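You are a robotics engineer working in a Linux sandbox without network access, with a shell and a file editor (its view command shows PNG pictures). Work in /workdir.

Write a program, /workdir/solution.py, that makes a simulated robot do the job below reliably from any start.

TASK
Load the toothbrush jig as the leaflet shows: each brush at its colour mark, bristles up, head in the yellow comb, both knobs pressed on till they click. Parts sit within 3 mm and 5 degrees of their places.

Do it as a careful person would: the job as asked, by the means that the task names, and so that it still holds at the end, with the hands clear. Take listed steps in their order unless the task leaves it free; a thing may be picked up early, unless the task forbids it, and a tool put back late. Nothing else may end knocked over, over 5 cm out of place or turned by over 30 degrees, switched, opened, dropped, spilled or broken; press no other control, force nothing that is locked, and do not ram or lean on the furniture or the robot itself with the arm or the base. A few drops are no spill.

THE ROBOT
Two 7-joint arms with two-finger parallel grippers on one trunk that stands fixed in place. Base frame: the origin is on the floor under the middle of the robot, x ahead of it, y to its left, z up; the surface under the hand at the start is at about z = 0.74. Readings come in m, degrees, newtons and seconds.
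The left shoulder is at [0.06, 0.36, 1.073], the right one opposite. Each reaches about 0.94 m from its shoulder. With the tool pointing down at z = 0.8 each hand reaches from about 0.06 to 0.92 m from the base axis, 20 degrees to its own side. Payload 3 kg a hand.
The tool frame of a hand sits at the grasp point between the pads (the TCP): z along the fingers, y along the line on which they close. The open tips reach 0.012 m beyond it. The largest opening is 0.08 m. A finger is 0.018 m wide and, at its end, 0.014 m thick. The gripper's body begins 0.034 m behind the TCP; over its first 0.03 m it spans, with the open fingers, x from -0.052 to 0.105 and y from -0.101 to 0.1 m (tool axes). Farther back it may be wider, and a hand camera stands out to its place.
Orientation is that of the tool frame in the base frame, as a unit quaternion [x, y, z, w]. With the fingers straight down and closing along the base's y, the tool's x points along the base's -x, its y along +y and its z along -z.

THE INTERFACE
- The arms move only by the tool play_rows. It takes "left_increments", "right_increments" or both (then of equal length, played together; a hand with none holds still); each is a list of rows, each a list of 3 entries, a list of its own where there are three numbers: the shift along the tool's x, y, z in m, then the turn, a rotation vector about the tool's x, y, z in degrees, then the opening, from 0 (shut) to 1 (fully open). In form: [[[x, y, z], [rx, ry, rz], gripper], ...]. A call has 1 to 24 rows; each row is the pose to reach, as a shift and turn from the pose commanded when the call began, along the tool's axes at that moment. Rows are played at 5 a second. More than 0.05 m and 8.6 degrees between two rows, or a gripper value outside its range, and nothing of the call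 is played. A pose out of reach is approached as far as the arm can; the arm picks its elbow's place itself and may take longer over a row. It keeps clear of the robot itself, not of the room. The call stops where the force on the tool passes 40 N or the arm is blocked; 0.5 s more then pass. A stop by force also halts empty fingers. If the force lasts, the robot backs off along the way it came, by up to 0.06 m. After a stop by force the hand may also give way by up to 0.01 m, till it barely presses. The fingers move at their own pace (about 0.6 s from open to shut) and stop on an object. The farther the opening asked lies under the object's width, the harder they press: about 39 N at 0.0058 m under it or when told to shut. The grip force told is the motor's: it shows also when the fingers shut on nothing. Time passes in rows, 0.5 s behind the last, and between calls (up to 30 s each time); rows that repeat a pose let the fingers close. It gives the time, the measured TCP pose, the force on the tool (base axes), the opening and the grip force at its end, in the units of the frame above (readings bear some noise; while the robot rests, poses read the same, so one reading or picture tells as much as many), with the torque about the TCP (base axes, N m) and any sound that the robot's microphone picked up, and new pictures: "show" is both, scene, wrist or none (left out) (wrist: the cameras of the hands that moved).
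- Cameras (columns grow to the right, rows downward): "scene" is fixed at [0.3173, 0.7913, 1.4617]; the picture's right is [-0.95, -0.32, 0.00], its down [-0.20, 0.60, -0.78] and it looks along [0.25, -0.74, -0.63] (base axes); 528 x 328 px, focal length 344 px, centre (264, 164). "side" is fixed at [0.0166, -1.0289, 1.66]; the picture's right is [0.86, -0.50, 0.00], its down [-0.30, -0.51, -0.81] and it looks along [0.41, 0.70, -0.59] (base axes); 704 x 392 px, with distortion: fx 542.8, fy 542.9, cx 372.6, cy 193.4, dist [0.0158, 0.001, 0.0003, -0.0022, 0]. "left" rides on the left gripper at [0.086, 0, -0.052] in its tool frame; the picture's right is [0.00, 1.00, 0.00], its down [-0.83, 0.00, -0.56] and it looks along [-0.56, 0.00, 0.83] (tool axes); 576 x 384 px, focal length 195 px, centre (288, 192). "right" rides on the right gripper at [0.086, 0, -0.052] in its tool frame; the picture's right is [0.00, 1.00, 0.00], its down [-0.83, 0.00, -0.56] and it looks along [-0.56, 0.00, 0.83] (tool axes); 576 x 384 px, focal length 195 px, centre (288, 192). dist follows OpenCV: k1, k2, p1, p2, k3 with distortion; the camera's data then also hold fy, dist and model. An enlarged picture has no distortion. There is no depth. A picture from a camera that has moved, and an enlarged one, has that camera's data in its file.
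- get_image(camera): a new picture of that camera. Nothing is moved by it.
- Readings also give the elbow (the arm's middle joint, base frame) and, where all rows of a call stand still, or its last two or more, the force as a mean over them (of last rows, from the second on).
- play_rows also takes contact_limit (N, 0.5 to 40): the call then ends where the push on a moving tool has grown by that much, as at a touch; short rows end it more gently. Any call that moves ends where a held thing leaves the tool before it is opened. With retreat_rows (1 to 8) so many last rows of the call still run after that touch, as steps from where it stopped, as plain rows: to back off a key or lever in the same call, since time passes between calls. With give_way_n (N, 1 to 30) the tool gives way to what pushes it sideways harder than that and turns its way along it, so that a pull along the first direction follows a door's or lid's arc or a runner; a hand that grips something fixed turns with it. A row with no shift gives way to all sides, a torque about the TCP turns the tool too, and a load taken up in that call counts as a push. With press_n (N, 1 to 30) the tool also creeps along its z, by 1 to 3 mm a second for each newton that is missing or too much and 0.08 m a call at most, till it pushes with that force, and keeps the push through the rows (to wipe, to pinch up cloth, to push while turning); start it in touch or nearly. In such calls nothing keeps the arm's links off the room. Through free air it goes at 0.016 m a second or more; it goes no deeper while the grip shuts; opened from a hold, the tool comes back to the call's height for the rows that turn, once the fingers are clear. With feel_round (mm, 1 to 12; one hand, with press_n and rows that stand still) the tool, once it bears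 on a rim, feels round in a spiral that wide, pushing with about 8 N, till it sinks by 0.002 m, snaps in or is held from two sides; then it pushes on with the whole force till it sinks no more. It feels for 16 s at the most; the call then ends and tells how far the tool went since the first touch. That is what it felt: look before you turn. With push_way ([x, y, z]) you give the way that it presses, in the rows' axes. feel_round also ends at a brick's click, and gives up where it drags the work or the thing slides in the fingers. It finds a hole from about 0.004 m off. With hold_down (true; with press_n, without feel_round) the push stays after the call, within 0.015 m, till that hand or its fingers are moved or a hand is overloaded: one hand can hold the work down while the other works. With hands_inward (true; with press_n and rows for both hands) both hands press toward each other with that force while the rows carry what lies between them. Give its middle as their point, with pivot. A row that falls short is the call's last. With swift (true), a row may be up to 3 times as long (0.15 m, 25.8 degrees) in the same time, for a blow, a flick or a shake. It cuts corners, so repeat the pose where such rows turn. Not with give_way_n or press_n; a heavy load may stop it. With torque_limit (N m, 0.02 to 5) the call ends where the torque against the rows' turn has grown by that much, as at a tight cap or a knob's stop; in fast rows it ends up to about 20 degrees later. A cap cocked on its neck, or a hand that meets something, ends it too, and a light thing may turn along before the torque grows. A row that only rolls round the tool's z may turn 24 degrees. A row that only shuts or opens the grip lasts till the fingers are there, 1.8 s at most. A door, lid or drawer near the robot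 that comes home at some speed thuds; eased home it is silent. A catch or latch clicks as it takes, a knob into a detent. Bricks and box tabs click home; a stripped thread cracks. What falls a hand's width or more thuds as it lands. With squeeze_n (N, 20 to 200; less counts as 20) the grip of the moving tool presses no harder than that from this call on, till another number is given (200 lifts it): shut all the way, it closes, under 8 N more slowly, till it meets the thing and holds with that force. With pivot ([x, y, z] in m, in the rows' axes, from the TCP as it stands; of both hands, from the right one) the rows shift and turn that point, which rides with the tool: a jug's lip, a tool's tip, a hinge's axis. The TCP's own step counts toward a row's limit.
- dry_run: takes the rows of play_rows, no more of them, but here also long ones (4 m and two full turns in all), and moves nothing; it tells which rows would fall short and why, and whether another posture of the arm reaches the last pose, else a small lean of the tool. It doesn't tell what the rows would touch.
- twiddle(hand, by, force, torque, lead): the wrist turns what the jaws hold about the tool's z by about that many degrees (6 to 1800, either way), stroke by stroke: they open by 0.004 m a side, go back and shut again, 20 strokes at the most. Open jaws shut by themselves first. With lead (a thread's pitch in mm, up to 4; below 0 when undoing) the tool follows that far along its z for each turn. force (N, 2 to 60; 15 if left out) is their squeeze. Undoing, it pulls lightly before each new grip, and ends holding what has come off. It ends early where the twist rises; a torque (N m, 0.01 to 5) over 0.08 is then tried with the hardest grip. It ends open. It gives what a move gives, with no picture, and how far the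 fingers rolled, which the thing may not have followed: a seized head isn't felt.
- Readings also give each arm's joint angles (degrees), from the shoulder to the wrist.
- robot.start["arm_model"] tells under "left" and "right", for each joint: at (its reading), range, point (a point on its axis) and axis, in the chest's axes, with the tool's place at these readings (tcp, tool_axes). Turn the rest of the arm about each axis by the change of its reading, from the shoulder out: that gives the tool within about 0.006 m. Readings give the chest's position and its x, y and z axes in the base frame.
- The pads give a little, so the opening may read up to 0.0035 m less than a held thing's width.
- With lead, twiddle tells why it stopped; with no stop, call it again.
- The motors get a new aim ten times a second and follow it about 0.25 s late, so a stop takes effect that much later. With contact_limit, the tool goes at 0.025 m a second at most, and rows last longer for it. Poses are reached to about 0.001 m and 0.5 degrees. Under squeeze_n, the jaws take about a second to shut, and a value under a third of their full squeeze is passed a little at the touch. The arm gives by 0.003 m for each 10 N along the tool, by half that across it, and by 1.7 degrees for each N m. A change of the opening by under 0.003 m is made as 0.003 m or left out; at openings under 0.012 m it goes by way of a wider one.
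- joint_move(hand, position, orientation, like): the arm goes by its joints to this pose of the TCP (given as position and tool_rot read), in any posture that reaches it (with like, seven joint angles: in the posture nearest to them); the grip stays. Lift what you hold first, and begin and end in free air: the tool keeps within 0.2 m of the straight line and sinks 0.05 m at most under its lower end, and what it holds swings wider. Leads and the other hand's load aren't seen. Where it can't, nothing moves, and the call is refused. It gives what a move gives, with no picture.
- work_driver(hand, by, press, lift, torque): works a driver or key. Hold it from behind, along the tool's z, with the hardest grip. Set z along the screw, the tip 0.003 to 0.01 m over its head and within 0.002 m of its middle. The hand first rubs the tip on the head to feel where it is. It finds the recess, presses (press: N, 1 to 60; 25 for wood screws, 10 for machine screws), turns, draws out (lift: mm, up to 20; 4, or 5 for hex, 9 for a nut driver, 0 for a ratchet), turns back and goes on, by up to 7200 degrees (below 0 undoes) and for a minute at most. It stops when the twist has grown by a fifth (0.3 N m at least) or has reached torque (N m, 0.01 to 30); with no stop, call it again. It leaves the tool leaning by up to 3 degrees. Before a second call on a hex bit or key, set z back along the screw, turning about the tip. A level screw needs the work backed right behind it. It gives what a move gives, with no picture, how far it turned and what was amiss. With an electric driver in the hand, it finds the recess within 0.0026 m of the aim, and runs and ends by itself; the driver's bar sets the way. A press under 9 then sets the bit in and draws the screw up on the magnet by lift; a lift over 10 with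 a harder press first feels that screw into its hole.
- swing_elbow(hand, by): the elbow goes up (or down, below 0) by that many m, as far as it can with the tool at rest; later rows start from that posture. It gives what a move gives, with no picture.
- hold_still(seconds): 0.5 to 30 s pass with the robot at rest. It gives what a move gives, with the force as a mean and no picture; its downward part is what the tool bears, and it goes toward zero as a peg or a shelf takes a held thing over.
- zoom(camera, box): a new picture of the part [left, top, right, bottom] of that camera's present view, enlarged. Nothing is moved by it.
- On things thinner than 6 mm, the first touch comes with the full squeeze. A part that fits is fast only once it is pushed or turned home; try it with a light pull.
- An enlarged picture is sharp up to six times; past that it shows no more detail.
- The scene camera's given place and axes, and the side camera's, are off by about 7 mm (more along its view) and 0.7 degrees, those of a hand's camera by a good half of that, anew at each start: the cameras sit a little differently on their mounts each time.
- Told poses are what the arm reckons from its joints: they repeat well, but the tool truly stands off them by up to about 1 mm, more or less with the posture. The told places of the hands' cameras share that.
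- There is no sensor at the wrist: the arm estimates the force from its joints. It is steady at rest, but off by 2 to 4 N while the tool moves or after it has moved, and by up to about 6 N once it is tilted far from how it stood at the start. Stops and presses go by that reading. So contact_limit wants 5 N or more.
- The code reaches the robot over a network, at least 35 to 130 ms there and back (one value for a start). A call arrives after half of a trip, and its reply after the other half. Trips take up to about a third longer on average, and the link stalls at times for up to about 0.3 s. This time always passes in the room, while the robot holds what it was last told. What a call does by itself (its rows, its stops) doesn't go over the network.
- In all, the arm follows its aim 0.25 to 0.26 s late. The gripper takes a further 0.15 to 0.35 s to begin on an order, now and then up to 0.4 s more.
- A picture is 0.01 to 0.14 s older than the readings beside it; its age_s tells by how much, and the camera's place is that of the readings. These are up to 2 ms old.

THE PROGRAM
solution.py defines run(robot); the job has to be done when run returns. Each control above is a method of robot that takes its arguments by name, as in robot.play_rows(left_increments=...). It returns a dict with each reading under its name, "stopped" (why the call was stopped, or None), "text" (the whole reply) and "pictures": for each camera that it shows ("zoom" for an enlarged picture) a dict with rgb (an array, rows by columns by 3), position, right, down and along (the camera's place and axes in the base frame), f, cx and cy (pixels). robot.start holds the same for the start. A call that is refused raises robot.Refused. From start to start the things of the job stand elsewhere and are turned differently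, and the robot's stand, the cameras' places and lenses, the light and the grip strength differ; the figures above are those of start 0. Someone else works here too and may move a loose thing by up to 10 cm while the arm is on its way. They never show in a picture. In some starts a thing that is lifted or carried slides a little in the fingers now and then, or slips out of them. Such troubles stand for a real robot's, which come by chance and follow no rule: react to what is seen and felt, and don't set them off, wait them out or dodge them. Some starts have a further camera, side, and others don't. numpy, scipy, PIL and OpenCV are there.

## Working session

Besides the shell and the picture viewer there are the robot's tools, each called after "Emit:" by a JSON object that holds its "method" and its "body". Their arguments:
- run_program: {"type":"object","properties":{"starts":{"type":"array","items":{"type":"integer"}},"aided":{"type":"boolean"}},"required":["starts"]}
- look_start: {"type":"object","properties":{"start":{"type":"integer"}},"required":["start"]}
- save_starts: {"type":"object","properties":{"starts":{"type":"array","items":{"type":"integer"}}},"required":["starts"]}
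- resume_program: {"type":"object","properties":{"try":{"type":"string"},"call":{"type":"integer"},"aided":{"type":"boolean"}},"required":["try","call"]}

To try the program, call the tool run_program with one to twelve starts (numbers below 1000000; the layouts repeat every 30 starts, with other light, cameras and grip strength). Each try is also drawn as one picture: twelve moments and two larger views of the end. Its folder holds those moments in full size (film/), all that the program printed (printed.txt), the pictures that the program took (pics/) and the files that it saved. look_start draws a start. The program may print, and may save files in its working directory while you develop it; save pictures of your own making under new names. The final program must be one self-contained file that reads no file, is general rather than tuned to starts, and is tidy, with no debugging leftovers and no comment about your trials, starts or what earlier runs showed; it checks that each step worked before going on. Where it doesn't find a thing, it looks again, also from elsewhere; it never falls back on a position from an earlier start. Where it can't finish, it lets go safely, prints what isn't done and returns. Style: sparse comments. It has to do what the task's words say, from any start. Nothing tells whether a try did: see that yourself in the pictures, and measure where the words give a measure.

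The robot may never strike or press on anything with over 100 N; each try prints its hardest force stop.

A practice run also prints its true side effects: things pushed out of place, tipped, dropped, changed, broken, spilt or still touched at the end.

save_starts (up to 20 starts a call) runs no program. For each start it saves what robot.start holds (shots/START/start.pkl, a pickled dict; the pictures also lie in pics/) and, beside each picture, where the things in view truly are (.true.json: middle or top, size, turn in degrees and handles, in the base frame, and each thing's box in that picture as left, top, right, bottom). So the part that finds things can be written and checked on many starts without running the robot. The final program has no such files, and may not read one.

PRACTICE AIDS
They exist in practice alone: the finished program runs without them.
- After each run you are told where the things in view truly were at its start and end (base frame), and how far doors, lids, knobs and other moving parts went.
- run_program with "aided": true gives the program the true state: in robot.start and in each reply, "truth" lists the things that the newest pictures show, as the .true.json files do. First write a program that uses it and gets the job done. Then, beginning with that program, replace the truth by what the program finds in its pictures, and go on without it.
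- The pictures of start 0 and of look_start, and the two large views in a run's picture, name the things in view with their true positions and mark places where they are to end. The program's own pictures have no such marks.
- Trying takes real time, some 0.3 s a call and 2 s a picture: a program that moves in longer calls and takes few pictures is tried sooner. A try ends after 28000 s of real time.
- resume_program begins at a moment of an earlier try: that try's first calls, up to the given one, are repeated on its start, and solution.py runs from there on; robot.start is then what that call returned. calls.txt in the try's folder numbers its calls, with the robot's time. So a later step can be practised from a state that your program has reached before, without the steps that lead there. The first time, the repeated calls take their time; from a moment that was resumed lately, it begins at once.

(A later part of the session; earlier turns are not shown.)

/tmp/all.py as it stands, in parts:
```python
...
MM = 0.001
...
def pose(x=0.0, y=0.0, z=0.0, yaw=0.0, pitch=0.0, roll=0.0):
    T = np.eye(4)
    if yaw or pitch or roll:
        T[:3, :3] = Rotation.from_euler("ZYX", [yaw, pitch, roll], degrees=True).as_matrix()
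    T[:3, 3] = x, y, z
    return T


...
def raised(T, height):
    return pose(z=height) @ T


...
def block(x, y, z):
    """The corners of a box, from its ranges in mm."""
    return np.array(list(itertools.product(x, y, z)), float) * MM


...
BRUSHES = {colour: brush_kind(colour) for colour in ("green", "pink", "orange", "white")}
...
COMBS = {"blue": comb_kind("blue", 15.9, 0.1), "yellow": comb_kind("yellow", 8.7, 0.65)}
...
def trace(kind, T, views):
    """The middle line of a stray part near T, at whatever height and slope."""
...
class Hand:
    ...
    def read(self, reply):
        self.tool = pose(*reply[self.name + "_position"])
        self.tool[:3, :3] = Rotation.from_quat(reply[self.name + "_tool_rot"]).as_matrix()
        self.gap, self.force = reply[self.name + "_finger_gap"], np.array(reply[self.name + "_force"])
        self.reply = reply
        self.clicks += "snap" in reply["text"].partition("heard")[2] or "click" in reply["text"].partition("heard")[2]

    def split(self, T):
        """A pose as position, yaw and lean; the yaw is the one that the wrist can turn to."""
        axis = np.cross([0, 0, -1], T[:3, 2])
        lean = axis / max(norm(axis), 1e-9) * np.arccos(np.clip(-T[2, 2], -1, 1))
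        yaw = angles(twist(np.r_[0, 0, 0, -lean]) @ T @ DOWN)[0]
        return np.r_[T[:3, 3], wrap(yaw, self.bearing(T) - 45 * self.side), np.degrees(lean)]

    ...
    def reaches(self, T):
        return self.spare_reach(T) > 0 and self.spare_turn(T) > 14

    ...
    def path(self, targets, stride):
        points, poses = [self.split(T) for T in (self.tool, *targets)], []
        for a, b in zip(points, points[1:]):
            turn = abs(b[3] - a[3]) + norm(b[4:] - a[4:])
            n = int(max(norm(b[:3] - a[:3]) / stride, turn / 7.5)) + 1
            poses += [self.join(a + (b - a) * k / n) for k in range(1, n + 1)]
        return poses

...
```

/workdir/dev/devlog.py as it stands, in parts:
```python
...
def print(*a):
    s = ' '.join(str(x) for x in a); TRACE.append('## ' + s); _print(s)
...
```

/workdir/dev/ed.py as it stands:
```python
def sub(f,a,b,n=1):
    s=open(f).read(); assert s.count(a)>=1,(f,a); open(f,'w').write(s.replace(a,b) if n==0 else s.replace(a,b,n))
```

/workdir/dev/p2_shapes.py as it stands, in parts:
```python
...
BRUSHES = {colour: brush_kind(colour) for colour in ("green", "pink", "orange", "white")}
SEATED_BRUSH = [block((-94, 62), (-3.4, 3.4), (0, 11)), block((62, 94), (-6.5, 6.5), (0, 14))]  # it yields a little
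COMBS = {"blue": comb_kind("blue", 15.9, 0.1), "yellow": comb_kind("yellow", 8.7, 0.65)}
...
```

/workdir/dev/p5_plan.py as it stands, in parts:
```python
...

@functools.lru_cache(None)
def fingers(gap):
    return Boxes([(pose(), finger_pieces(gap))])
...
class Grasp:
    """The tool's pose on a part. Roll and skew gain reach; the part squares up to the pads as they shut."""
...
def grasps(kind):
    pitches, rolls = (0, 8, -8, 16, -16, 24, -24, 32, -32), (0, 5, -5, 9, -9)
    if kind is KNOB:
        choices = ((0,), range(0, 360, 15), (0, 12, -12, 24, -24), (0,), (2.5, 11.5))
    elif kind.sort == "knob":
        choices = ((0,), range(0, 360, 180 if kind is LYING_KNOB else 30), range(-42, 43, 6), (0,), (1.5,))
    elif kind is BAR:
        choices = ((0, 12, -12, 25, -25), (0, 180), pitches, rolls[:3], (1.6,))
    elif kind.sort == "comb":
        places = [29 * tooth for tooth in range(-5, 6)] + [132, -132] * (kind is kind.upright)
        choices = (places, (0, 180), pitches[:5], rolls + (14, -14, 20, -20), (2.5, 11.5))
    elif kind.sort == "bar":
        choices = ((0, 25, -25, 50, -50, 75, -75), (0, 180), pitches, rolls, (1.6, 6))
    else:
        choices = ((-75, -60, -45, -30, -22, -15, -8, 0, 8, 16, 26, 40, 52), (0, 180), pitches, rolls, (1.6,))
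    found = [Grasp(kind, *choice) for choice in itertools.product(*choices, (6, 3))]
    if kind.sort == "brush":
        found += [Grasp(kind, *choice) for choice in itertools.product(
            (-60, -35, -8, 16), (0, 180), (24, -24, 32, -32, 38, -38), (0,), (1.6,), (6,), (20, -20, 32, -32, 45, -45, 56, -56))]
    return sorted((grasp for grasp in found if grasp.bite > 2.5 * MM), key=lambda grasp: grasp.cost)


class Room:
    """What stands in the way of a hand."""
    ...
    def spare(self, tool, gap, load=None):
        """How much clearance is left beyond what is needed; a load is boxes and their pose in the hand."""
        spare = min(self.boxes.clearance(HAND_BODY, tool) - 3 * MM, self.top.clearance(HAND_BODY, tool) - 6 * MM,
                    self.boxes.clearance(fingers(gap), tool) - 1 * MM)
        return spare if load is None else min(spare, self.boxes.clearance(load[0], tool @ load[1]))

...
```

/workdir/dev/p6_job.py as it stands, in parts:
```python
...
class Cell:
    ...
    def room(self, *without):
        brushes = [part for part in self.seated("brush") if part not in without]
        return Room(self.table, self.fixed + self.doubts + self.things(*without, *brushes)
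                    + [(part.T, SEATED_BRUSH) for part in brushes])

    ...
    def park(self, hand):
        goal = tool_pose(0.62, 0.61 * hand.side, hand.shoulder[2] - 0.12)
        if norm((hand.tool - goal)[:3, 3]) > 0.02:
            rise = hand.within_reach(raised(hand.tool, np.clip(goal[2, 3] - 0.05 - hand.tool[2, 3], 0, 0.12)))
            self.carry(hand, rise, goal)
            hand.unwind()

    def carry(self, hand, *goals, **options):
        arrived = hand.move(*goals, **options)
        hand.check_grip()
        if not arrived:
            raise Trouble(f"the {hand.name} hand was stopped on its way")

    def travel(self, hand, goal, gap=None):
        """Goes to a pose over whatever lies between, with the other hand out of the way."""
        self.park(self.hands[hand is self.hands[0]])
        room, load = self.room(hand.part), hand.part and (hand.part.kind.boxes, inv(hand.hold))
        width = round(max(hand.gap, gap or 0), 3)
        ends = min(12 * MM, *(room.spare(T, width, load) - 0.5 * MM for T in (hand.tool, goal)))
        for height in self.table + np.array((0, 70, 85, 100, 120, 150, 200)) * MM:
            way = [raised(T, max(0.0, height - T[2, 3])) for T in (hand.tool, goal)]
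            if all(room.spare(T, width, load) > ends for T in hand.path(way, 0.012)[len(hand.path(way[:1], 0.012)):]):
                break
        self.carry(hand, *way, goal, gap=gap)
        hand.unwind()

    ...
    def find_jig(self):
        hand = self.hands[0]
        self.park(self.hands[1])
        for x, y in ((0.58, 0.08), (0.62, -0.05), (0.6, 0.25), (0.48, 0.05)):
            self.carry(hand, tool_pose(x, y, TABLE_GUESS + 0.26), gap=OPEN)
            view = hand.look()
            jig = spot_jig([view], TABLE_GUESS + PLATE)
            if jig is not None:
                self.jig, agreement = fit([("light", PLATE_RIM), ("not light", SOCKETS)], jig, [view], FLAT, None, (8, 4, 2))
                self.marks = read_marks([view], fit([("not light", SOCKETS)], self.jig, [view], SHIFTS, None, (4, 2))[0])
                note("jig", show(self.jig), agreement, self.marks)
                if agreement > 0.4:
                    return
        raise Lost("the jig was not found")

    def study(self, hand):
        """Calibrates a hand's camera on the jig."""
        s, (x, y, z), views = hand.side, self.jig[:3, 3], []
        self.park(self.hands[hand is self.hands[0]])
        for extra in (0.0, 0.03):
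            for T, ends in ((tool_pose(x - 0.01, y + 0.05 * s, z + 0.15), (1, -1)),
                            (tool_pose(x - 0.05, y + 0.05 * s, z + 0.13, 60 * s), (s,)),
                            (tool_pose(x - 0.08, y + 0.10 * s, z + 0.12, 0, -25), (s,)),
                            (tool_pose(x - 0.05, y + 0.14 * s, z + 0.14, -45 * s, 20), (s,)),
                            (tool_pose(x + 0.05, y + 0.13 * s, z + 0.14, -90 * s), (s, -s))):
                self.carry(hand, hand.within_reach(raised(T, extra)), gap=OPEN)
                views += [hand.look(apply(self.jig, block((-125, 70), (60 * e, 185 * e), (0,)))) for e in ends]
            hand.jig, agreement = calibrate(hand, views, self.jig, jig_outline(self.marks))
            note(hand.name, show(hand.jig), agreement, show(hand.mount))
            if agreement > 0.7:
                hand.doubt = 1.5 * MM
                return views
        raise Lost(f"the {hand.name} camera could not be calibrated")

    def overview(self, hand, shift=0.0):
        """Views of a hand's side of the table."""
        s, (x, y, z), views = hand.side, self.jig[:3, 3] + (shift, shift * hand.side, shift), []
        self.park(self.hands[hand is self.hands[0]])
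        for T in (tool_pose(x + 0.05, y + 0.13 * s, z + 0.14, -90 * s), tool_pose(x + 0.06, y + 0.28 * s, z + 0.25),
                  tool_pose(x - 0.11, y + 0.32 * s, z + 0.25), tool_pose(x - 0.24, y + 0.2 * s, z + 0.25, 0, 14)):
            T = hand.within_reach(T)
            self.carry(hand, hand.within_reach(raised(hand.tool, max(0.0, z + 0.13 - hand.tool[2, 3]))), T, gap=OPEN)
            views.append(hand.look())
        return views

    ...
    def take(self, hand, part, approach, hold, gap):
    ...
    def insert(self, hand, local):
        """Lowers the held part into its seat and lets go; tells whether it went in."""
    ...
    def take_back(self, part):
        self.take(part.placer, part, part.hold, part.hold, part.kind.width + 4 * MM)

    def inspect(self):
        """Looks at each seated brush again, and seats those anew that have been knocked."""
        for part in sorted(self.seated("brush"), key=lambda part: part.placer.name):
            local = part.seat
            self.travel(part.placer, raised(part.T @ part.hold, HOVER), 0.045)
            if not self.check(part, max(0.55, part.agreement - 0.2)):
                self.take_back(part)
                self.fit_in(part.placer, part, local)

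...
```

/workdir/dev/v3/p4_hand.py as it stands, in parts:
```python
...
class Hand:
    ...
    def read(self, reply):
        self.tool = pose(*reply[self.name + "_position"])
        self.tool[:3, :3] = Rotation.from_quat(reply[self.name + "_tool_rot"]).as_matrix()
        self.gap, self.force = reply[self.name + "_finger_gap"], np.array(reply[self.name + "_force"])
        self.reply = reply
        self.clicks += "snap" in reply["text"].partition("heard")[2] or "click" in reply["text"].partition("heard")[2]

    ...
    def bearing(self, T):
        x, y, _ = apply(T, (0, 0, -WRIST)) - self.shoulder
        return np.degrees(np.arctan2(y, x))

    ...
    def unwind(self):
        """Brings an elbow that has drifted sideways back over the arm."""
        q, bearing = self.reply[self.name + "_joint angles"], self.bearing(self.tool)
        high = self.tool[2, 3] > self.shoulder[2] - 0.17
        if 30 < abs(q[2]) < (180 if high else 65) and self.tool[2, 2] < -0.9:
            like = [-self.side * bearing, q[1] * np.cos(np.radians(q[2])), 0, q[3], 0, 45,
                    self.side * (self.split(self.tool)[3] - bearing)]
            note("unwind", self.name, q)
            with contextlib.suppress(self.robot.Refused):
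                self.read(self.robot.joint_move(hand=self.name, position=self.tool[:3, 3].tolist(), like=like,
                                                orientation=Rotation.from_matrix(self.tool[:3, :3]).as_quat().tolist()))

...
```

```bash
cd /workdir/runs; for r in 035_start63 036_start62 036_start69 036_start71 037_start72 037_start73; do echo $r; python3 - $r <<'E'
import re,sys
L=open(sys.argv[1]+'/trace.txt').read().split('\n')
for i,l in enumerate(L):
    m=re.match(r'#  unwind (\w+) \[(.*)\]',l)
    if m and abs(float(m[2].split(',')[2]))>60:
        for k in L[i-1:i+2]: print('  ',re.sub(r' F .* q ',' q ',k).replace(', ',',')[:200])
E
done; grep -nE "q \[1[0-9][0-9]" 036_start62/trace.txt | sed -E 's/ F .* q / q /; s/, /,/g' | cut -c1-150
```

```text
035_start63
   1536.5 l [469.2,266.0,960.1] [-0.1,-0.2,-0.3] gap 79.9 grip 0.0 q [-96,36,108,148,-43,54,44] v212 
   #  unwind left [-96.3,35.7,108.0,147.6,-43.4,53.5,44.5]
   1541.0 l [469.3,265.8,960.2] [-0.2,-0.2,-0.3] gap 79.9 grip 0.0 q [12,-12,1,151,1,41,12] v212 
036_start62
   1238.7 l [619.3,610.8,953.2] [-0.1,-0.0,-0.1] gap 44.7 grip 0.1 q [91,-82,-84,106,-81,94,17] v173 
   #  unwind left [90.6,-82.4,-84.0,105.8,-81.1,93.5,17.0]
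   1243.7 l [618.9,610.8,953.2] [0.0,0.1,-0.1] gap 44.7 grip 0.0 q [-23,18,-1,112,0,49,-24] v173 
036_start69
   1017.3 l [620.5,610.2,953.5] [-0.2,0.2,-0.1] gap 79.9 grip 0.0 q [104,-32,-122,110,-33,56,-3] v141 
   #  unwind left [103.8,-32.5,-121.9,110.1,-33.4,56.1,-2.7]
   1021.7 l [620.7,610.1,953.2] [-0.3,0.3,-0.0] gap 79.9 grip 0.0 q [-23,19,-1,112,0,50,-24] v141 
036_start71
037_start72
037_start73
675:1206.0 l [516.3,21.8,939.7] [-172.2,-43.8,-9.4] gap 35.1 grip 0.1 q [139,-34,-103,139,39,2,-186] v171 
676:1208.1 l [522.8,-2.6,916.3] [-172.7,-43.8,-8.9] gap 35.1 grip 0.1 q [148,-38,-110,136,37,-1,-186] v171 
677:1209.3 l [522.6,-2.5,916.2] [-172.7,-43.8,-8.9] gap 11.7 grip 34.4 q [148,-38,-110,136,37,-1,-186] v171 
685:1227.0 l [499.9,-59.0,795.3] [-90.8,7.5,0.1] gap 11.7 grip 34.2 q [164,-85,-100,103,-88,86,-5] v172 
687:1228.3 l [499.4,-59.6,768.9] [-90.7,8.2,-0.5] gap 11.7 grip 34.3 q [164,-91,-100,102,-94,89,-4] v173 
688:1229.8 l [499.4,-58.4,754.2] [-90.7,7.8,-0.0] gap 11.7 grip 34.3 q [164,-92,-101,102,-95,87,-5] v173 stopped in row 2 (left hand): the force on th
690:1230.9 l [499.3,-58.4,754.1] [-90.7,7.8,-0.0] gap 21.6 grip 0.1 q [164,-92,-101,102,-95,87,-5] v173 
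691:1232.3 l [499.9,-58.1,779.5] [-90.7,7.8,-0.0] gap 21.6 grip 0.0 q [164,-88,-101,103,-91,87,-4] v173 
692:1233.7 l [499.5,-58.3,809.2] [-90.7,7.8,-0.0] gap 44.7 grip 0.1 q [163,-86,-98,104,-88,88,-4] v173 
```

```bash
cd /workdir/dev; cat ed.py; python3 - <<'E'
from ed import sub
sub('p4_hand.py','''        self.reply = reply
        self.clicks''','''        self.joints, self.reply = reply[self.name + "_joint angles"], reply
        self.clicks''')
sub('p4_hand.py','''q, bearing = self.reply[self.name + "_joint angles"], self.bearing(self.tool)''','''q, bearing = self.joints, self.bearing(self.tool)''')
sub('p6_job.py','''    def carry(self, hand, *goals, **options):''','''    def make_way(self, hand):
        """Parks the other hand, and this one too if its shoulder has wound itself up."""
        self.park(self.hands[hand is self.hands[0]])
        if abs(hand.joints[0]) > 90:
            self.park(hand)

    def carry(self, hand, *goals, **options):''')
sub('p6_job.py','''with the other hand out of the way."""
        self.park(self.hands[hand is self.hands[0]])''','''with the other hand out of the way."""
        self.make_way(hand)''')
sub('p6_job.py','''        hand = self.hands[0]
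        self.park(self.hands[1])''','''        hand = self.hands[0]
        self.make_way(hand)''')
sub('p6_job.py','''self.jig[:3, 3], []
        self.park(self.hands[hand is self.hands[0]])''','''self.jig[:3, 3], []
        self.make_way(hand)''')
sub('p6_job.py','''shift), []
        self.park(self.hands[hand is self.hands[0]])''','''shift), []
        self.make_way(hand)''')
sub('p6_job.py','''        self.take(part.placer, part, part.hold, part.hold, part.kind.width + 4 * MM)
''','''        hold, gap = part.hold, part.kind.width + 4 * MM
        if part.kind.sort == "brush":
            neck = neck_grasp(part.kind, 180 * (hold[0, 0] > 0))
            hold, gap = neck.hold, neck.gap
            self.travel(part.placer, raised(part.T @ hold, 0.04), gap)
        self.take(part.placer, part, hold, hold, gap)
''')
sub('p6_job.py','''max(0.55, part.agreement - 0.2)''','''np.clip(0.66, part.agreement - 0.2, part.agreement - 0.1)''')
sub('p5_plan.py','''@functools.lru_cache(None)
def grasps(kind):''','''def neck_grasp(kind, yaw):
    """Where a brush is slim, the open fingers fit between its neighbours in the jig."""
    return Grasp(kind, 26, yaw, 0, 0, 1.6, 1.2)


@functools.lru_cache(None)
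def grasps(kind):''')
sub('p5_plan.py','''    if kind.sort == "brush":
        found += [Grasp(kind, *choice) for choice in itertools.product(
            (-60''','''    if kind.sort == "brush":
        found += [neck_grasp(kind, yaw) for yaw in (0, 180)]
        found += [Grasp(kind, *choice) for choice in itertools.product(
            (-60''')
sub('p2_shapes.py','''block((-94, 62), (-3.4, 3.4), (0, 11))''','''block((-94, 62), (-5, 5), (0, 11))''')
E
cat p3_vision.py
```

```text
def sub(f,a,b,n=1):
    s=open(f).read(); assert s.count(a)>=1,(f,a); open(f,'w').write(s.replace(a,b) if n==0 else s.replace(a,b,n))
# ---------------------------------------------------------------- vision

HUES = {"red": (0, 14), "orange": (27, 12), "brass": (38, 14), "yellow": (51, 11),
        "green": (135, 35), "blue": (226, 28), "pink": (328, 20)}


class View:
    """A picture of a hand camera."""

    def __init__(self, picture, hand):
        self.hand, self.tool, self.gap = hand, hand.tool.copy(), hand.gap
        self.rgb = picture["rgb"]
        self.f, self.centre = picture["f"], np.array([picture["cx"], picture["cy"]]) - 0.5
        self.size = np.array(self.rgb.shape[1::-1])
        self.told = self.tool @ hand.camera
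        self.shades, self.own = {}, [(self.tool, finger_pieces(self.gap) + PALM)]

    @property
    def frame(self):
        return self.told @ self.hand.mount

    def project(self, points, frame=None):
        """Pixels and depths."""
        frame = self.frame if frame is None else frame
        p = (points - frame[:3, 3]) @ frame[:3, :3]
        return self.centre + self.f * p[..., :2] / np.maximum(p[..., 2:], 1e-4), p[..., 2]

    def shows(self, points, obstacles=None, border=2):
        pixels, depth = self.project(points)
        seen = (depth > 0.02) & ((pixels > border) & (pixels < self.size - 1 - border)).all(-1)
        eye = self.frame[:3, 3]
        seen[seen] = ~Boxes(self.own).hide(eye, points[seen], self.hand.doubt)
        if obstacles is not None:
            seen[seen] = ~obstacles.hide(eye, points[seen], 0.5 * MM)
        return seen

    def shade(self, name):
        """How strongly each pixel shows a colour, or how light or dark it is."""
        if name not in self.shades:
            rgb = cv2.GaussianBlur(self.rgb.astype(np.float32), (0, 0), 0.6) * self.hand.gains
            if name.startswith("not "):
                value = -self.shade(name[4:])
            elif name == "light":
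                value = 1.5 * np.sqrt(rgb.min(2) / 255)
            elif name == "white":
                ridge = cv2.morphologyEx(self.shade("light"), cv2.MORPH_TOPHAT, np.ones((int(self.f / 8),) * 2))
                tint = np.max([self.shade(colour) for colour in HUES], 0)
                value = np.maximum(2 * ridge * (tint < 0.15), 1.5 * self.shade("blue"))
            elif name.startswith("lit "):
                value = self.shade(name[4:]) * rgb.max(2) / 100
            else:
                hue, width = HUES[name]
                off = np.abs(wrap(cv2.cvtColor(rgb, cv2.COLOR_RGB2HSV)[..., 0], hue) - hue)
                value = np.ptp(rgb, axis=2) / (rgb.max(2) + 15) * np.clip(2 - off / width * 1.25, 0, 1)
            self.shades[name] = value.astype(np.float32)
        return self.shades[name]

    def single_out(self, colour, known):
        """Makes the shade "stray": the colour, wherever none of the known things accounts for it."""
        stray = level(self.shade(colour), 0.1, 0.28)
        for pixels, depth in (self.project(apply(T, piece)) for T, pieces in known for piece in pieces):
            if depth.min() > 0.01:
                hull = cv2.convexHull(np.round(pixels).astype(np.int32))
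                cv2.polylines(cv2.fillConvexPoly(stray, hull, 0), [hull], True, 0, 3)
        self.shades["stray"] = stray

    def sample(self, name, pixels):
        pixels = pixels.astype(np.float32)
        return cv2.remap(self.shade(name), pixels[..., 0], pixels[..., 1], cv2.INTER_LINEAR,
                         borderMode=cv2.BORDER_REPLICATE)

    def silhouette(self, T, pieces):
        """Points on the outline of the pieces, in their frame, and its outward normals in the picture."""
        covered = np.zeros(self.rgb.shape[:2], np.uint8)
        points, normals = [np.zeros((0, 3))], [np.zeros((0, 2))]
        camera = inv(T) @ self.frame
        for piece in pieces:
            pixels, depth = self.project(piece, camera)
            if depth.min() < 0.012 or (pixels.max(0) < 0).any() or (pixels.min(0) > self.size).any():
                continue
            hull = cv2.convexHull(pixels.astype(np.float32), returnPoints=False)[:, 0]
            cv2.fillConvexPoly(covered, np.round(pixels[hull] * 8).astype(np.int32), 1, shift=3)
            for a, b in zip(hull, np.roll(hull, -1)):
                step = pixels[b] - pixels[a]
                length = norm(step)
                if length > 1:
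                    n = int(np.clip(length / 5, 1, 12))
                    points.append(piece[a] + np.outer((np.arange(n) + 0.5) / n, piece[b] - piece[a]))
                    normals.append(np.tile([step[1] / length, -step[0] / length], (n, 1)))
        points, normals = np.vstack(points), np.vstack(normals)
        outside = self.project(points, camera)[0] + 2 * normals
        u, v = np.clip(np.round(outside), 0, self.size - 1).astype(int).T
        free = covered[v, u] == 0
        return points[free], normals[free]

    def edges(self, T, outline, reach, obstacles=None):
        """Pairs the outline with the edges within reach of it."""
        found = []
        for shade, pieces in outline:
            points, normals = self.silhouette(T, pieces)
            seen = self.shows(apply(T, points), obstacles, 4)
            points, normals = points[seen], normals[seen]
            if not len(points):
                continue
            pixels, depth = self.project(apply(T, points))
            span = np.maximum(reach * self.f / depth, 2.5)
            steps = np.linspace(-1, 1, 25)
            line = pixels[:, None] + normals[:, None] * (span[:, None] * steps)[..., None]
            width = normals[:, None] * np.maximum(span / 10, 1.2)[:, None, None]
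            aside = normals[:, None, ::-1] * [1, -1]
            drop = sum(self.sample(shade, line - width + k * aside) - self.sample(shade, line + width + k * aside)
                       for k in (-1, 0, 1)) / 3
            best = np.clip((drop * (1 - 0.4 * steps ** 2)).argmax(1), 1, 23)
            before, peak, after = (drop[np.arange(len(best)), best + k] for k in (-1, 0, 1))
            fine = np.clip((before - after) / (2 * np.minimum(before - 2 * peak + after, -1e-6)), -1, 1)
            place = (pixels * normals).sum(1) + span * (steps[best] + fine / 12)
            found.append((points, normals, place, depth / self.f, np.clip((peak - 0.03) / 0.09, 0, 1)))
        return Edges(self, found)


class Edges:
    def __init__(self, view, found):
        self.view = view
        empty = (np.zeros((0, 3)), np.zeros((0, 2)), np.zeros(0), np.zeros(0), np.zeros(0))
        self.points, self.normals, self.place, self.pixel, self.strength = (
            np.concatenate(column) for column in zip(empty, *found))

    def misses(self, T, frame=None):
        """How far the outline at T lies from its edges."""
        pixels = self.view.project(apply(T, self.points), frame)[0]
        return ((pixels * self.normals).sum(1) - self.place) * self.pixel

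    def residuals(self, T, reach, frame=None):
        noise = np.hypot(0.25 * reach, 0.4 * self.pixel)
        miss = self.misses(T, frame) / noise
        return np.sign(miss) * np.sqrt(np.log1p(miss ** 2) * self.strength)

    def agreeing(self, T):
        return (np.abs(self.misses(T)) < 0.7 * MM + 0.6 * self.pixel) & (self.strength > 0.3)


ROUND, FLAT, SHIFTS, UPRIGHT, FREE = (0, 1), (0, 1, 5), (0, 1, 2, 5), (0, 1, 2, 4, 5), (0, 1, 2, 3, 4, 5)


def fit(outline, T, views, freedom=FLAT, obstacles=None, reaches=(5, 2.5, 1.2)):
    """Moves an outline onto its edges; gives the pose and the share of the outline that agrees."""
    def moved(x):
        v = np.zeros(6)
        v[list(freedom)] = x * MM
        v[3:] *= 10
        return T @ twist(v)

    for reach in np.array(reaches) * MM:
        found = [view.edges(T, outline, reach, obstacles) for view in views]
        if sum(e.strength.sum() for e in found) < 10:
            return T, 0.0
        T = moved(least_squares(lambda x: np.concatenate([e.residuals(moved(x), reach) for e in found] + [x * 0.4]),
                                np.zeros(len(freedom)), diff_step=1e-3, xtol=1e-3, ftol=1e-4, max_nfev=15).x)
    return T, np.concatenate([e.agreeing(T) for e in found]).mean()


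def fit_level(outline, T, views, obstacles=None, reaches=(5, 2.5, 1.2), freedom=FLAT):
    """Keeps the height and the tilt, unless another height and tilt agree clearly better."""
    plain = fit(outline, T, views, freedom, obstacles, reaches)
    tilted = fit(outline, T, views, sorted({*freedom, 2, 4}), obstacles, reaches)
    return tilted if tilted[1] > plain[1] + 0.07 else plain


def fit_held(kind, T, views):
    """The pose of a held part, which may have slid or swung between the pads of the first view's hand."""
    reaches, tool = (7, 3, 1.5, 1), views[0].tool
    best = fit_level(kind.outline, T, views, None, reaches, FLAT[kind is BAR:])
    for pitch, z in itertools.product((0, 7, -7, 15, -15), (0.0, 5 * MM, -4 * MM)):
        if best[1] < 0.78 and (kind is kind.upright or len(views) > 1):
            slid = tool @ pose(z=z, pitch=pitch) @ inv(tool) @ T
            other = fit(kind.outline, slid, views, UPRIGHT[kind is BAR:], None, reaches)
            best = other if other[1] > best[1] + 0.07 else best
    return best


class TopView:
    """The views laid flat onto a level patch, to search for parts."""
    CELL = 2 * MM

    def __init__(self, views, middle, half, obstacles=None):
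        self.views, self.obstacles, self.layers = views, obstacles, {}
        self.x, self.y = (np.arange(m - h, m + h, self.CELL) for m, h in zip(middle, half))

    def layer(self, z):
        """For each view, the pixels of the cells at this height and its rank in showing them."""
        if z not in self.layers:
            points = np.stack(np.meshgrid(self.x, self.y, [z], indexing="ij"), -1)[:, :, 0]
            merit = []
            for view in self.views:
                seen = view.shows(points.reshape(-1, 3), self.obstacles).reshape(points.shape[:2])
                ray = view.frame[:3, 3] - points
                merit.append(seen * view.f * ray[..., 2] ** 2 / norm(ray, axis=-1) ** 3)
            self.layers[z] = [(view.project(points)[0].astype(np.float32),
                               np.where(own > 0, sum(m > own for m in merit), 99).astype(np.int8))
                              for view, own in zip(self.views, merit)]
        return self.layers[z]

    def shade(self, name, z, best=1):
        """The mean over the best views; not a number where none shows the cell."""
        layer = self.layer(z)
        count = sum(rank < best for _, rank in layer)
        total = sum(view.sample(name, pixels) * (rank < best) for view, (pixels, rank) in zip(self.views, layer))
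        return np.where(count > 0, total / np.maximum(count, 1), np.nan).astype(np.float32)

    def search(self, terms, yaws, z, count, apart):
        """The best places for a pattern. A term is a map and the (weight, areas) that are summed over it."""
        best, best_yaw = None, np.zeros((len(self.x), len(self.y)))
        for yaw in yaws:
            score = sum(cv2.filter2D(flat, -1, self.kernel(areas, yaw), borderType=cv2.BORDER_REPLICATE)
                        for flat, areas in terms)
            best = score if best is None else np.maximum(best, score)
            best_yaw[score >= best] = yaw
        places = []
        for _ in range(count):
            i, j = np.unravel_index(best.argmax(), best.shape)
            places.append((best[i, j], pose(self.x[i], self.y[j], z, best_yaw[i, j])))
            offset = np.stack(np.meshgrid(self.x - self.x[i], self.y - self.y[j], indexing="ij"), -1)
            local = np.abs(offset @ places[-1][1][:2, :2])
            best[(local < apart).all(-1)] = -1
        return places

    def kernel(self, areas, yaw):
        r = int(max(norm(piece[:, :2], axis=1).max() for _, pieces in areas for piece in pieces) / self.CELL) + 1
        kernel = np.zeros((2 * r + 1, 2 * r + 1), np.float32)
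        for weight, pieces in areas:
            cover = np.zeros((6 * r + 3, 6 * r + 3), np.uint8)
            for piece in pieces:
                corners = apply(pose(yaw=yaw), piece)[:, 1::-1] * 3 / self.CELL + 3 * r + 1
                cv2.fillConvexPoly(cover, cv2.convexHull(np.round(corners * 8).astype(np.int32)), 255, shift=3)
            cover = cv2.resize(cover, kernel.shape, interpolation=cv2.INTER_AREA)
            kernel += cover / cover.sum() * weight
        return kernel


def level(flat, low, high, unseen=0.0):
    return np.nan_to_num(np.clip((flat - low) / (high - low), 0, 1), nan=unseen).astype(np.float32)


def spot_jig(views, z):
    """The light plate on its dark mat, with colour marks along its front."""
    top = TopView(views, (0.65, 0), (0.33, 0.55))
    light = top.shade("light", z)
    mat = np.nanpercentile(light, 20)
    colour = np.max([top.shade(c, z) for c in ("green", "pink", "orange")], 0)
    rim = [block((-117, -108), (-176, 176), (0,))] + [block((-117, 100), (166 * s, 176 * s), (0,)) for s in (1, -1)]
    around = [block((-135, -124), (-185, 185), (0,))] + [block((-130, 100), (184 * s, 194 * s), (0,)) for s in (1, -1)]
    score, T = top.search([(level(light, mat * 1.1, mat * 1.35, 0.5), [(1.0, rim), (-1.0, around)]),
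                           (level(colour, 0.1, 0.3), [(1.0, [mark(y, 2) for y in SLOTS])])],
                          np.arange(-30, 31, 2), z, 1, (0.1, 0.1))[0]
    return T if score > 0.7 else None


def read_marks(views, jig):
    """The colour of each mark, from left to right."""
    walls, colours = Boxes([(jig, WALLS)]), []
    for y in SLOTS:
        points = apply(jig, np.vstack([mark(y, 3), mark(y, 5)]))
        votes = {colour: [] for colour in ("green", "pink", "orange")}
        for view, colour in itertools.product(views, votes):
            pixels = view.project(points[view.shows(points, walls)])[0]
            if len(pixels):
                votes[colour] += list(view.sample(colour, pixels[None])[0])
        strength = {colour: np.median(values) if values else 0 for colour, values in votes.items()}
        colour = max(strength, key=strength.get)
        colours.append(colour if strength[colour] > 0.15 else "white")
    return colours


def jig_outline(marks):
    return [("not light", SOCKETS)] + [(colour, [mark(y) for c, y in zip(marks, SLOTS) if c == colour])
                                  for colour in sorted(set(marks) - {"white"})]


def calibrate(hand, views, jig, outline):
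    """Finds how the camera truly sits on the hand, and the jig's pose, from views of the jig."""
    def moved(x):
        return hand.mount @ twist(x[:6] * MM * [1, 1, 1, 5, 5, 5]), jig @ twist(np.r_[x[6:9], 0, 0, x[9] * 5] * MM)

    def residuals(x):
        mount, T = moved(x)
        return np.concatenate([e.residuals(T, reach, e.view.told @ mount) for e in found] + [x * 0.1])

    found = []
    for view in views:
        rough, agreement = fit(outline + [("light", PLATE_RIM)], jig, [view], FLAT, None, (14, 8, 4))
        rough, agreement = fit(outline, rough, [view], FREE, Boxes([(rough, WALLS + POSTS)]), (3, 1.5))
        if agreement > 0.6:
            found.append(view.edges(rough, outline, 1.5 * MM, Boxes([(rough, WALLS + POSTS)])))
    if len(found) < len(views) / 2:
        return jig, 0.0
    for reach in np.array((40, 10, 3, 1.5, 1.0)) * MM:
        hand.mount, jig = moved(least_squares(residuals, np.zeros(10), diff_step=1e-3, max_nfev=20).x)
        if reach < 5 * MM:
            found = [view.edges(jig, outline, reach, Boxes([(jig, WALLS + POSTS)])) for view in views]
    return jig, np.concatenate([e.agreeing(jig) for e in found]).mean()


def flat_block(x, y):
    return block(x, y, (0,))


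def pattern(top, kind, table):
    """The terms that score about 1 where a part of this kind lies."""
    z = table + 8 * MM
    if kind.sort == "brush":
        body = [flat_block((-85, -22), (-4, 4)), flat_block((30, 62), (-2, 2))]
        around = [flat_block((-90, 90), (11 * s, 15 * s)) for s in (1, -1)]
        beyond = [flat_block((99 * s, 110 * s), (-5, 5)) for s in (1, -1)]
        neck = [flat_block((38, 58), (6 * s, 9 * s)) for s in (1, -1)]
        pads = [flat_block((-14, -3), (-2, 2)), flat_block((9, 23), (-3, 3))]
        head = [flat_block((68, 88), (-4, 4))]
        if kind.colour != "white":
            flat = level(top.shade(kind.colour, z), 0.12, 0.35)
            return [(flat, [(0.8, body), (0.25, head), (-0.8, around), (-0.2, beyond), (-0.2, neck), (-0.4, pads)])]
        light = np.nan_to_num(top.shade("light", z))
        ridge = level(cv2.morphologyEx(light, cv2.MORPH_TOPHAT, np.ones((13, 13))), 0.03, 0.12)
        blue = level(top.shade("blue", z), 0.08, 0.25)
        tinted = level(np.max([top.shade(c, z) for c in HUES], 0), 0.15, 0.3)
        return [(ridge, [(0.5, body), (-0.4, around), (-0.1, beyond)]), (tinted, [(-0.7, body)]),
                (blue, [(0.4, pads), (0.1, head), (0.1, [flat_block((-94, -89), (-3, 3))]), (-0.4, around)])]
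    if kind is KNOB:
        ring = [disc(22 * np.cos(a), 22 * np.sin(a), 0, 4) for a in np.arange(12) * np.pi / 6]
        flat = level(top.shade("brass", z, 3), 0.08, 0.25)
        return [(flat, [(1.0, [disc(0, 0, 0, 7.5)]), (-2.0, ring)])]
    low, high = (top.shade(kind.colour, h) for h in (z - 5 * MM, z if kind is BAR else z + 7 * MM))
    flat = level(np.fmin(low, high), 0.12, 0.3, 0.5)
    end, side = kind.half / MM, kind.width / MM / 2
    return [(flat, [(1.0, [flat_block((-end, end), (2 - side, side - 2))]),
                    (-0.5, [flat_block((-end, end), ((side + 6) * s, (side + 12) * s)) for s in (1, -1)])])]


def settle(kind, T, views, obstacles):
    """The pose of a part that lies near T, and how well its outline agrees."""
    starts = [T]
    if kind.sort == "comb":
        starts += [T @ pose(x * MM) for x in (-10, 10, -20, 20)]
    fits = [fit(kind.outline, S, views, ROUND if kind is KNOB else FLAT, obstacles, (8, 4, 2, 1.2)) for S in starts]
    return max(fits, key=lambda result: result[1])


def detect(top, kind, count, table, others):
    """The poses of up to so many parts of a kind, apart from the others."""
    yaws = [0] if kind is KNOB else np.arange(0, 360, 4) if kind.sort == "brush" else np.arange(0, 180, 1.5)
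    apart = (kind.half * 1.2 + 5 * MM, kind.width)
    found, core = [], Boxes([(pose(), [block((-1, 1), (-1, 1), (4, 6))])])
    for score, T in top.search(pattern(top, kind, table), yaws, table, count + (6 if kind is KNOB else 1), apart):
        taken = Boxes(others + [(S, kind.solid) for S in found])
        if score > 0.6 and len(found) < count and taken.clearance(core, T) > (8 if kind is KNOB else 2) * MM:
            shown = [view for view in top.views if view.shows(apply(T, kind.corners)).any()]
            shown.sort(key=lambda view: norm(view.frame[:3, 3] - T[:3, 3]))
            T, agreement = settle(kind, T, shown[:2], top.obstacles)
            note(kind.name, round(score, 2), round(agreement, 2), show(T))
            if score + agreement > 1.15 and taken.clearance(core, T) > 0:
                found.append(T)
    return found


def strip(kind):
    """Weighted areas round the middle line of a part, whichever way it lies."""
    if kind is KNOB:
        return [(1.0, [disc(0, 0, 0, 6)]), (-1.0, [disc(22 * np.cos(a), 22 * np.sin(a), 0, 4) for a in np.arange(12) * np.pi / 6])]
    end, side = kind.half / MM - 3, max(kind.back, kind.width) / MM / 2 + 7
    lengths = spans(-end, end, 12)
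    return [(1.0, [flat_block(x, (-1.5, 1.5)) for x in lengths]),
            (-0.8, [flat_block(x, (side * s, (side + 5) * s)) for x in lengths for s in (1, -1)]),
            (-0.2, [flat_block(((end + 7) * s, (end + 15) * s), (-2, 2)) for s in (1, -1)])]


def rummage(kind, views, middle, half, table):
    """The likely places of a stray part."""
    top, places = TopView(views, middle, half), []
    for z in table + np.array((8, 35)) * MM:
        stray = np.nan_to_num(top.shade("stray", z))
        terms = [(stray, strip(kind))]
        if kind.colour == "white":
            ends = [flat_block((62 * s, 96 * s), (-10, 10)) for s in (1, -1)]
            terms = [(cv2.morphologyEx(stray, cv2.MORPH_OPEN, np.ones((3, 3))), strip(kind)),
                     (stray * level(top.shade("blue", z), 0.15, 0.3), [(3.0, ends)])]
        places += top.search(terms, [0] if kind is KNOB else np.arange(0, 180, 2), z, 8, (kind.half + 0.02, 0.03))
    places.sort(key=lambda place: place[1][2, 3] * 2 - place[0])
    note("rummage", [(round(float(score), 2), show(T)[:4]) for score, T in places])
    return [T for score, T in places if score > 0.3]


def trace(kind, T, views):
    """The middle line of a stray part near T, at whatever height and slope."""
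    areas = [(weight, np.vstack(pieces)) for weight, pieces in strip(kind)]
    points = np.vstack([corners for _, corners in areas])
    weights = np.concatenate([np.full(len(corners), weight / len(corners)) for weight, corners in areas])
    rng, mean = np.random.default_rng(0), np.zeros(6)
    spread = np.r_[20, 15, 20, np.array((0, 150, 100)) * (kind is not KNOB)] * MM
    for _ in range(7):
        trials = mean + spread * rng.normal(size=(2000, 6))
        placed = apply(T, points @ Rotation.from_rotvec(trials[:, 3:]).as_matrix().transpose(0, 2, 1) + trials[:, None, :3])
        best = trials[np.argsort(-sum(view.sample("stray", view.project(placed)[0]) @ weights for view in views))[:40]]
        mean, spread = best.mean(0), 1.3 * best.std(0)
    return T @ twist(mean)


def tufted(stance, T, views):
    """How much of the bristles' colour shows where a brush at T would have them."""
    points = apply(T @ stance.stance, disc(80, 0, 13, 9, 2))
    colour = "blue" if stance.colour == "white" else stance.colour
    return np.mean([level(view.sample(colour, view.project(points)[0][None]), 0.1, 0.25) for view in views])


def recognise(kind, line, views, table, obstacles):
    """The way in which a part lies along a line, its pose, and how sure that is."""
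    results, reaches = [], (8, 4, 2, 1.2)
    ways = [(KNOB, 0)] + [(LYING_KNOB, yaw) for yaw in (0, 45, 90, 135)]
    for stance, yaw in ways if kind is KNOB else itertools.product(kind.stances, (0, 180)):
        outline = stance.outline[:1] if kind.sort == "comb" else stance.outline
        T = line @ pose(yaw=yaw) @ pose(z=-stance.back / 2)
        results.append((stance, *fit(outline, pose(*T[:2, 3], table, angles(T)[0]), views, FLAT, obstacles, reaches)))
        T, agreement = fit(outline, T, views, SHIFTS if kind is KNOB else FREE, obstacles, reaches)
        if apply(T, stance.corners)[:, 2].min() > table - 4 * MM:
            results.append((stance, T, agreement - 0.07))
    if kind.sort == "brush":
        results = [(stance, T, agreement + 0.25 * (tufted(stance, T, views) - 0.4)) for stance, T, agreement in results]
    results.sort(key=lambda result: -result[2])
    note("recognise", [(kind.stances.index(k), round(float(a), 2), np.round(show(T)[2:]).tolist()) for k, T, a in results[:5]])
    stance, T, agreement = results[0]
    yaw, pitch, roll = angles(T)
    leaning = stance.turned(pose(roll=roll))
    T = T @ stance.stance @ inv(leaning.stance)
    if abs(roll) > 15:
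        return leaning, T, agreement
    if abs(pitch) < 0.7 and T[2, 3] < table + 4.5 * MM:
        T = pose(*T[:2, 3], table, yaw)
    return stance, T, agreement


def hollow(T, view):
    """Whether the end of a knob that lies in the xy plane of T shows the bore."""
    bore, rim = (np.median(view.sample("lit brass", view.project(apply(T, disc(0, 0, 0, r)))[0][None])) for r in (1.5, 6))
    note("hollow", bore, rim)
    return bore < 0.6 * rim


def spot_leaflet(views, jig):
    """The middle of the foot of the leaflet, which stands behind the jig."""
    table = jig[2, 3] - PLATE
    top = TopView(views, apply(jig, (0.27, 0, 0))[:2], (0.12, 0.5))
    light = top.shade("light", table, 3)
    usual = np.nanpercentile(light, 40, axis=1, keepdims=True)
    areas = [(1.0, [flat_block((2, 30), (-208, 208))]), (-1.0, [flat_block((-12, -2), (-208, 208))]),
             (-0.5, [flat_block((2, 15), (216 * s, 250 * s)) for s in (1, -1)])]
    score, T = top.search([(level(light - usual, 0.06, 0.16), areas)], angles(jig)[0] + np.arange(-10, 11), table, 1,
                          (0.1, 0.1))[0]
    T, agreement = fit([("light", LEAFLET_FACE)], T, views, FLAT, Boxes([(jig, WALLS + POSTS)]), (15, 8, 4, 2))
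    note("leaflet", score, agreement, show(T))
    return T if score > 0.3 else None
```

```bash
cd /workdir/dev; python3 - <<'E'
from ed import sub
sub('p5_plan.py','''        found += [neck_grasp(kind, yaw) for yaw in (0, 180)]
''','''        found += [neck_grasp(kind, yaw) for yaw in (0, 180) if kind is kind.upright]
''')
sub('p6_job.py','''        hold, gap = part.hold, part.kind.width + 4 * MM
        if part.kind.sort == "brush":
            neck = neck_grasp(part.kind, 180 * (hold[0, 0] > 0))
            hold, gap = neck.hold, neck.gap
            self.travel(part.placer, raised(part.T @ hold, 0.04), gap)
        self.take(part.placer, part, hold, hold, gap)
''','''        hand, hold, gap = part.placer, part.hold, part.kind.width + 4 * MM
        if part.kind.sort == "brush":
            neck = neck_grasp(part.kind, 180 * (hold[0, 0] > 0))
            if hand.reaches(part.T @ neck.hold):
                hold, gap = neck.hold, neck.gap
                self.travel(hand, raised(part.T @ hold, 0.04), gap)
        self.take(hand, part, hold, hold, gap)
''')
E
./build.sh t_fail.py; python3 -c "
import sys; sys.path.insert(0,'/workdir'); import solution as s
g=s.neck_grasp(s.BRUSHES['green'],180); print(g.gap,g.bite,g.cost,g.hold.round(4)); print(s.neck_grasp(s.BRUSHES['green'],0).hold.round(4))
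k=s.BRUSHES['green']; room=s.Room(0.74,[(s.pose(0.68,y,0.766),s.SEATED_BRUSH) for y in (-0.029,0.029)]+[(s.pose(0.68+x,0,0.75,90),s.COMBS['blue'].solid) for x in (0.0485,-0.0485)])
print([(g.along,g.pitch,g.roll,g.gap,round(room.spare(s.pose(0.68,0,0.766)@g.approach,g.gap)*1e3,1)) for g in s.grasps(k) if room.spare(s.pose(0.68,0,0.766)@g.approach,g.gap)>=0])
"
```

```text
0.0154 0.0063999999999999994 1.66 [[ 1.     -0.      0.      0.026 ]
 [-0.     -1.      0.      0.    ]
 [ 0.      0.     -1.      0.0136]
 [ 0.      0.      0.      1.    ]]
[[-1.      0.      0.      0.026 ]
 [ 0.      1.      0.      0.    ]
 [ 0.      0.     -1.      0.0136]
 [ 0.      0.      0.      1.    ]]
[(26, 0, 0, 0.0154, np.float64(0.8)), (26, 0, 0, 0.0154, np.float64(0.8))]
```

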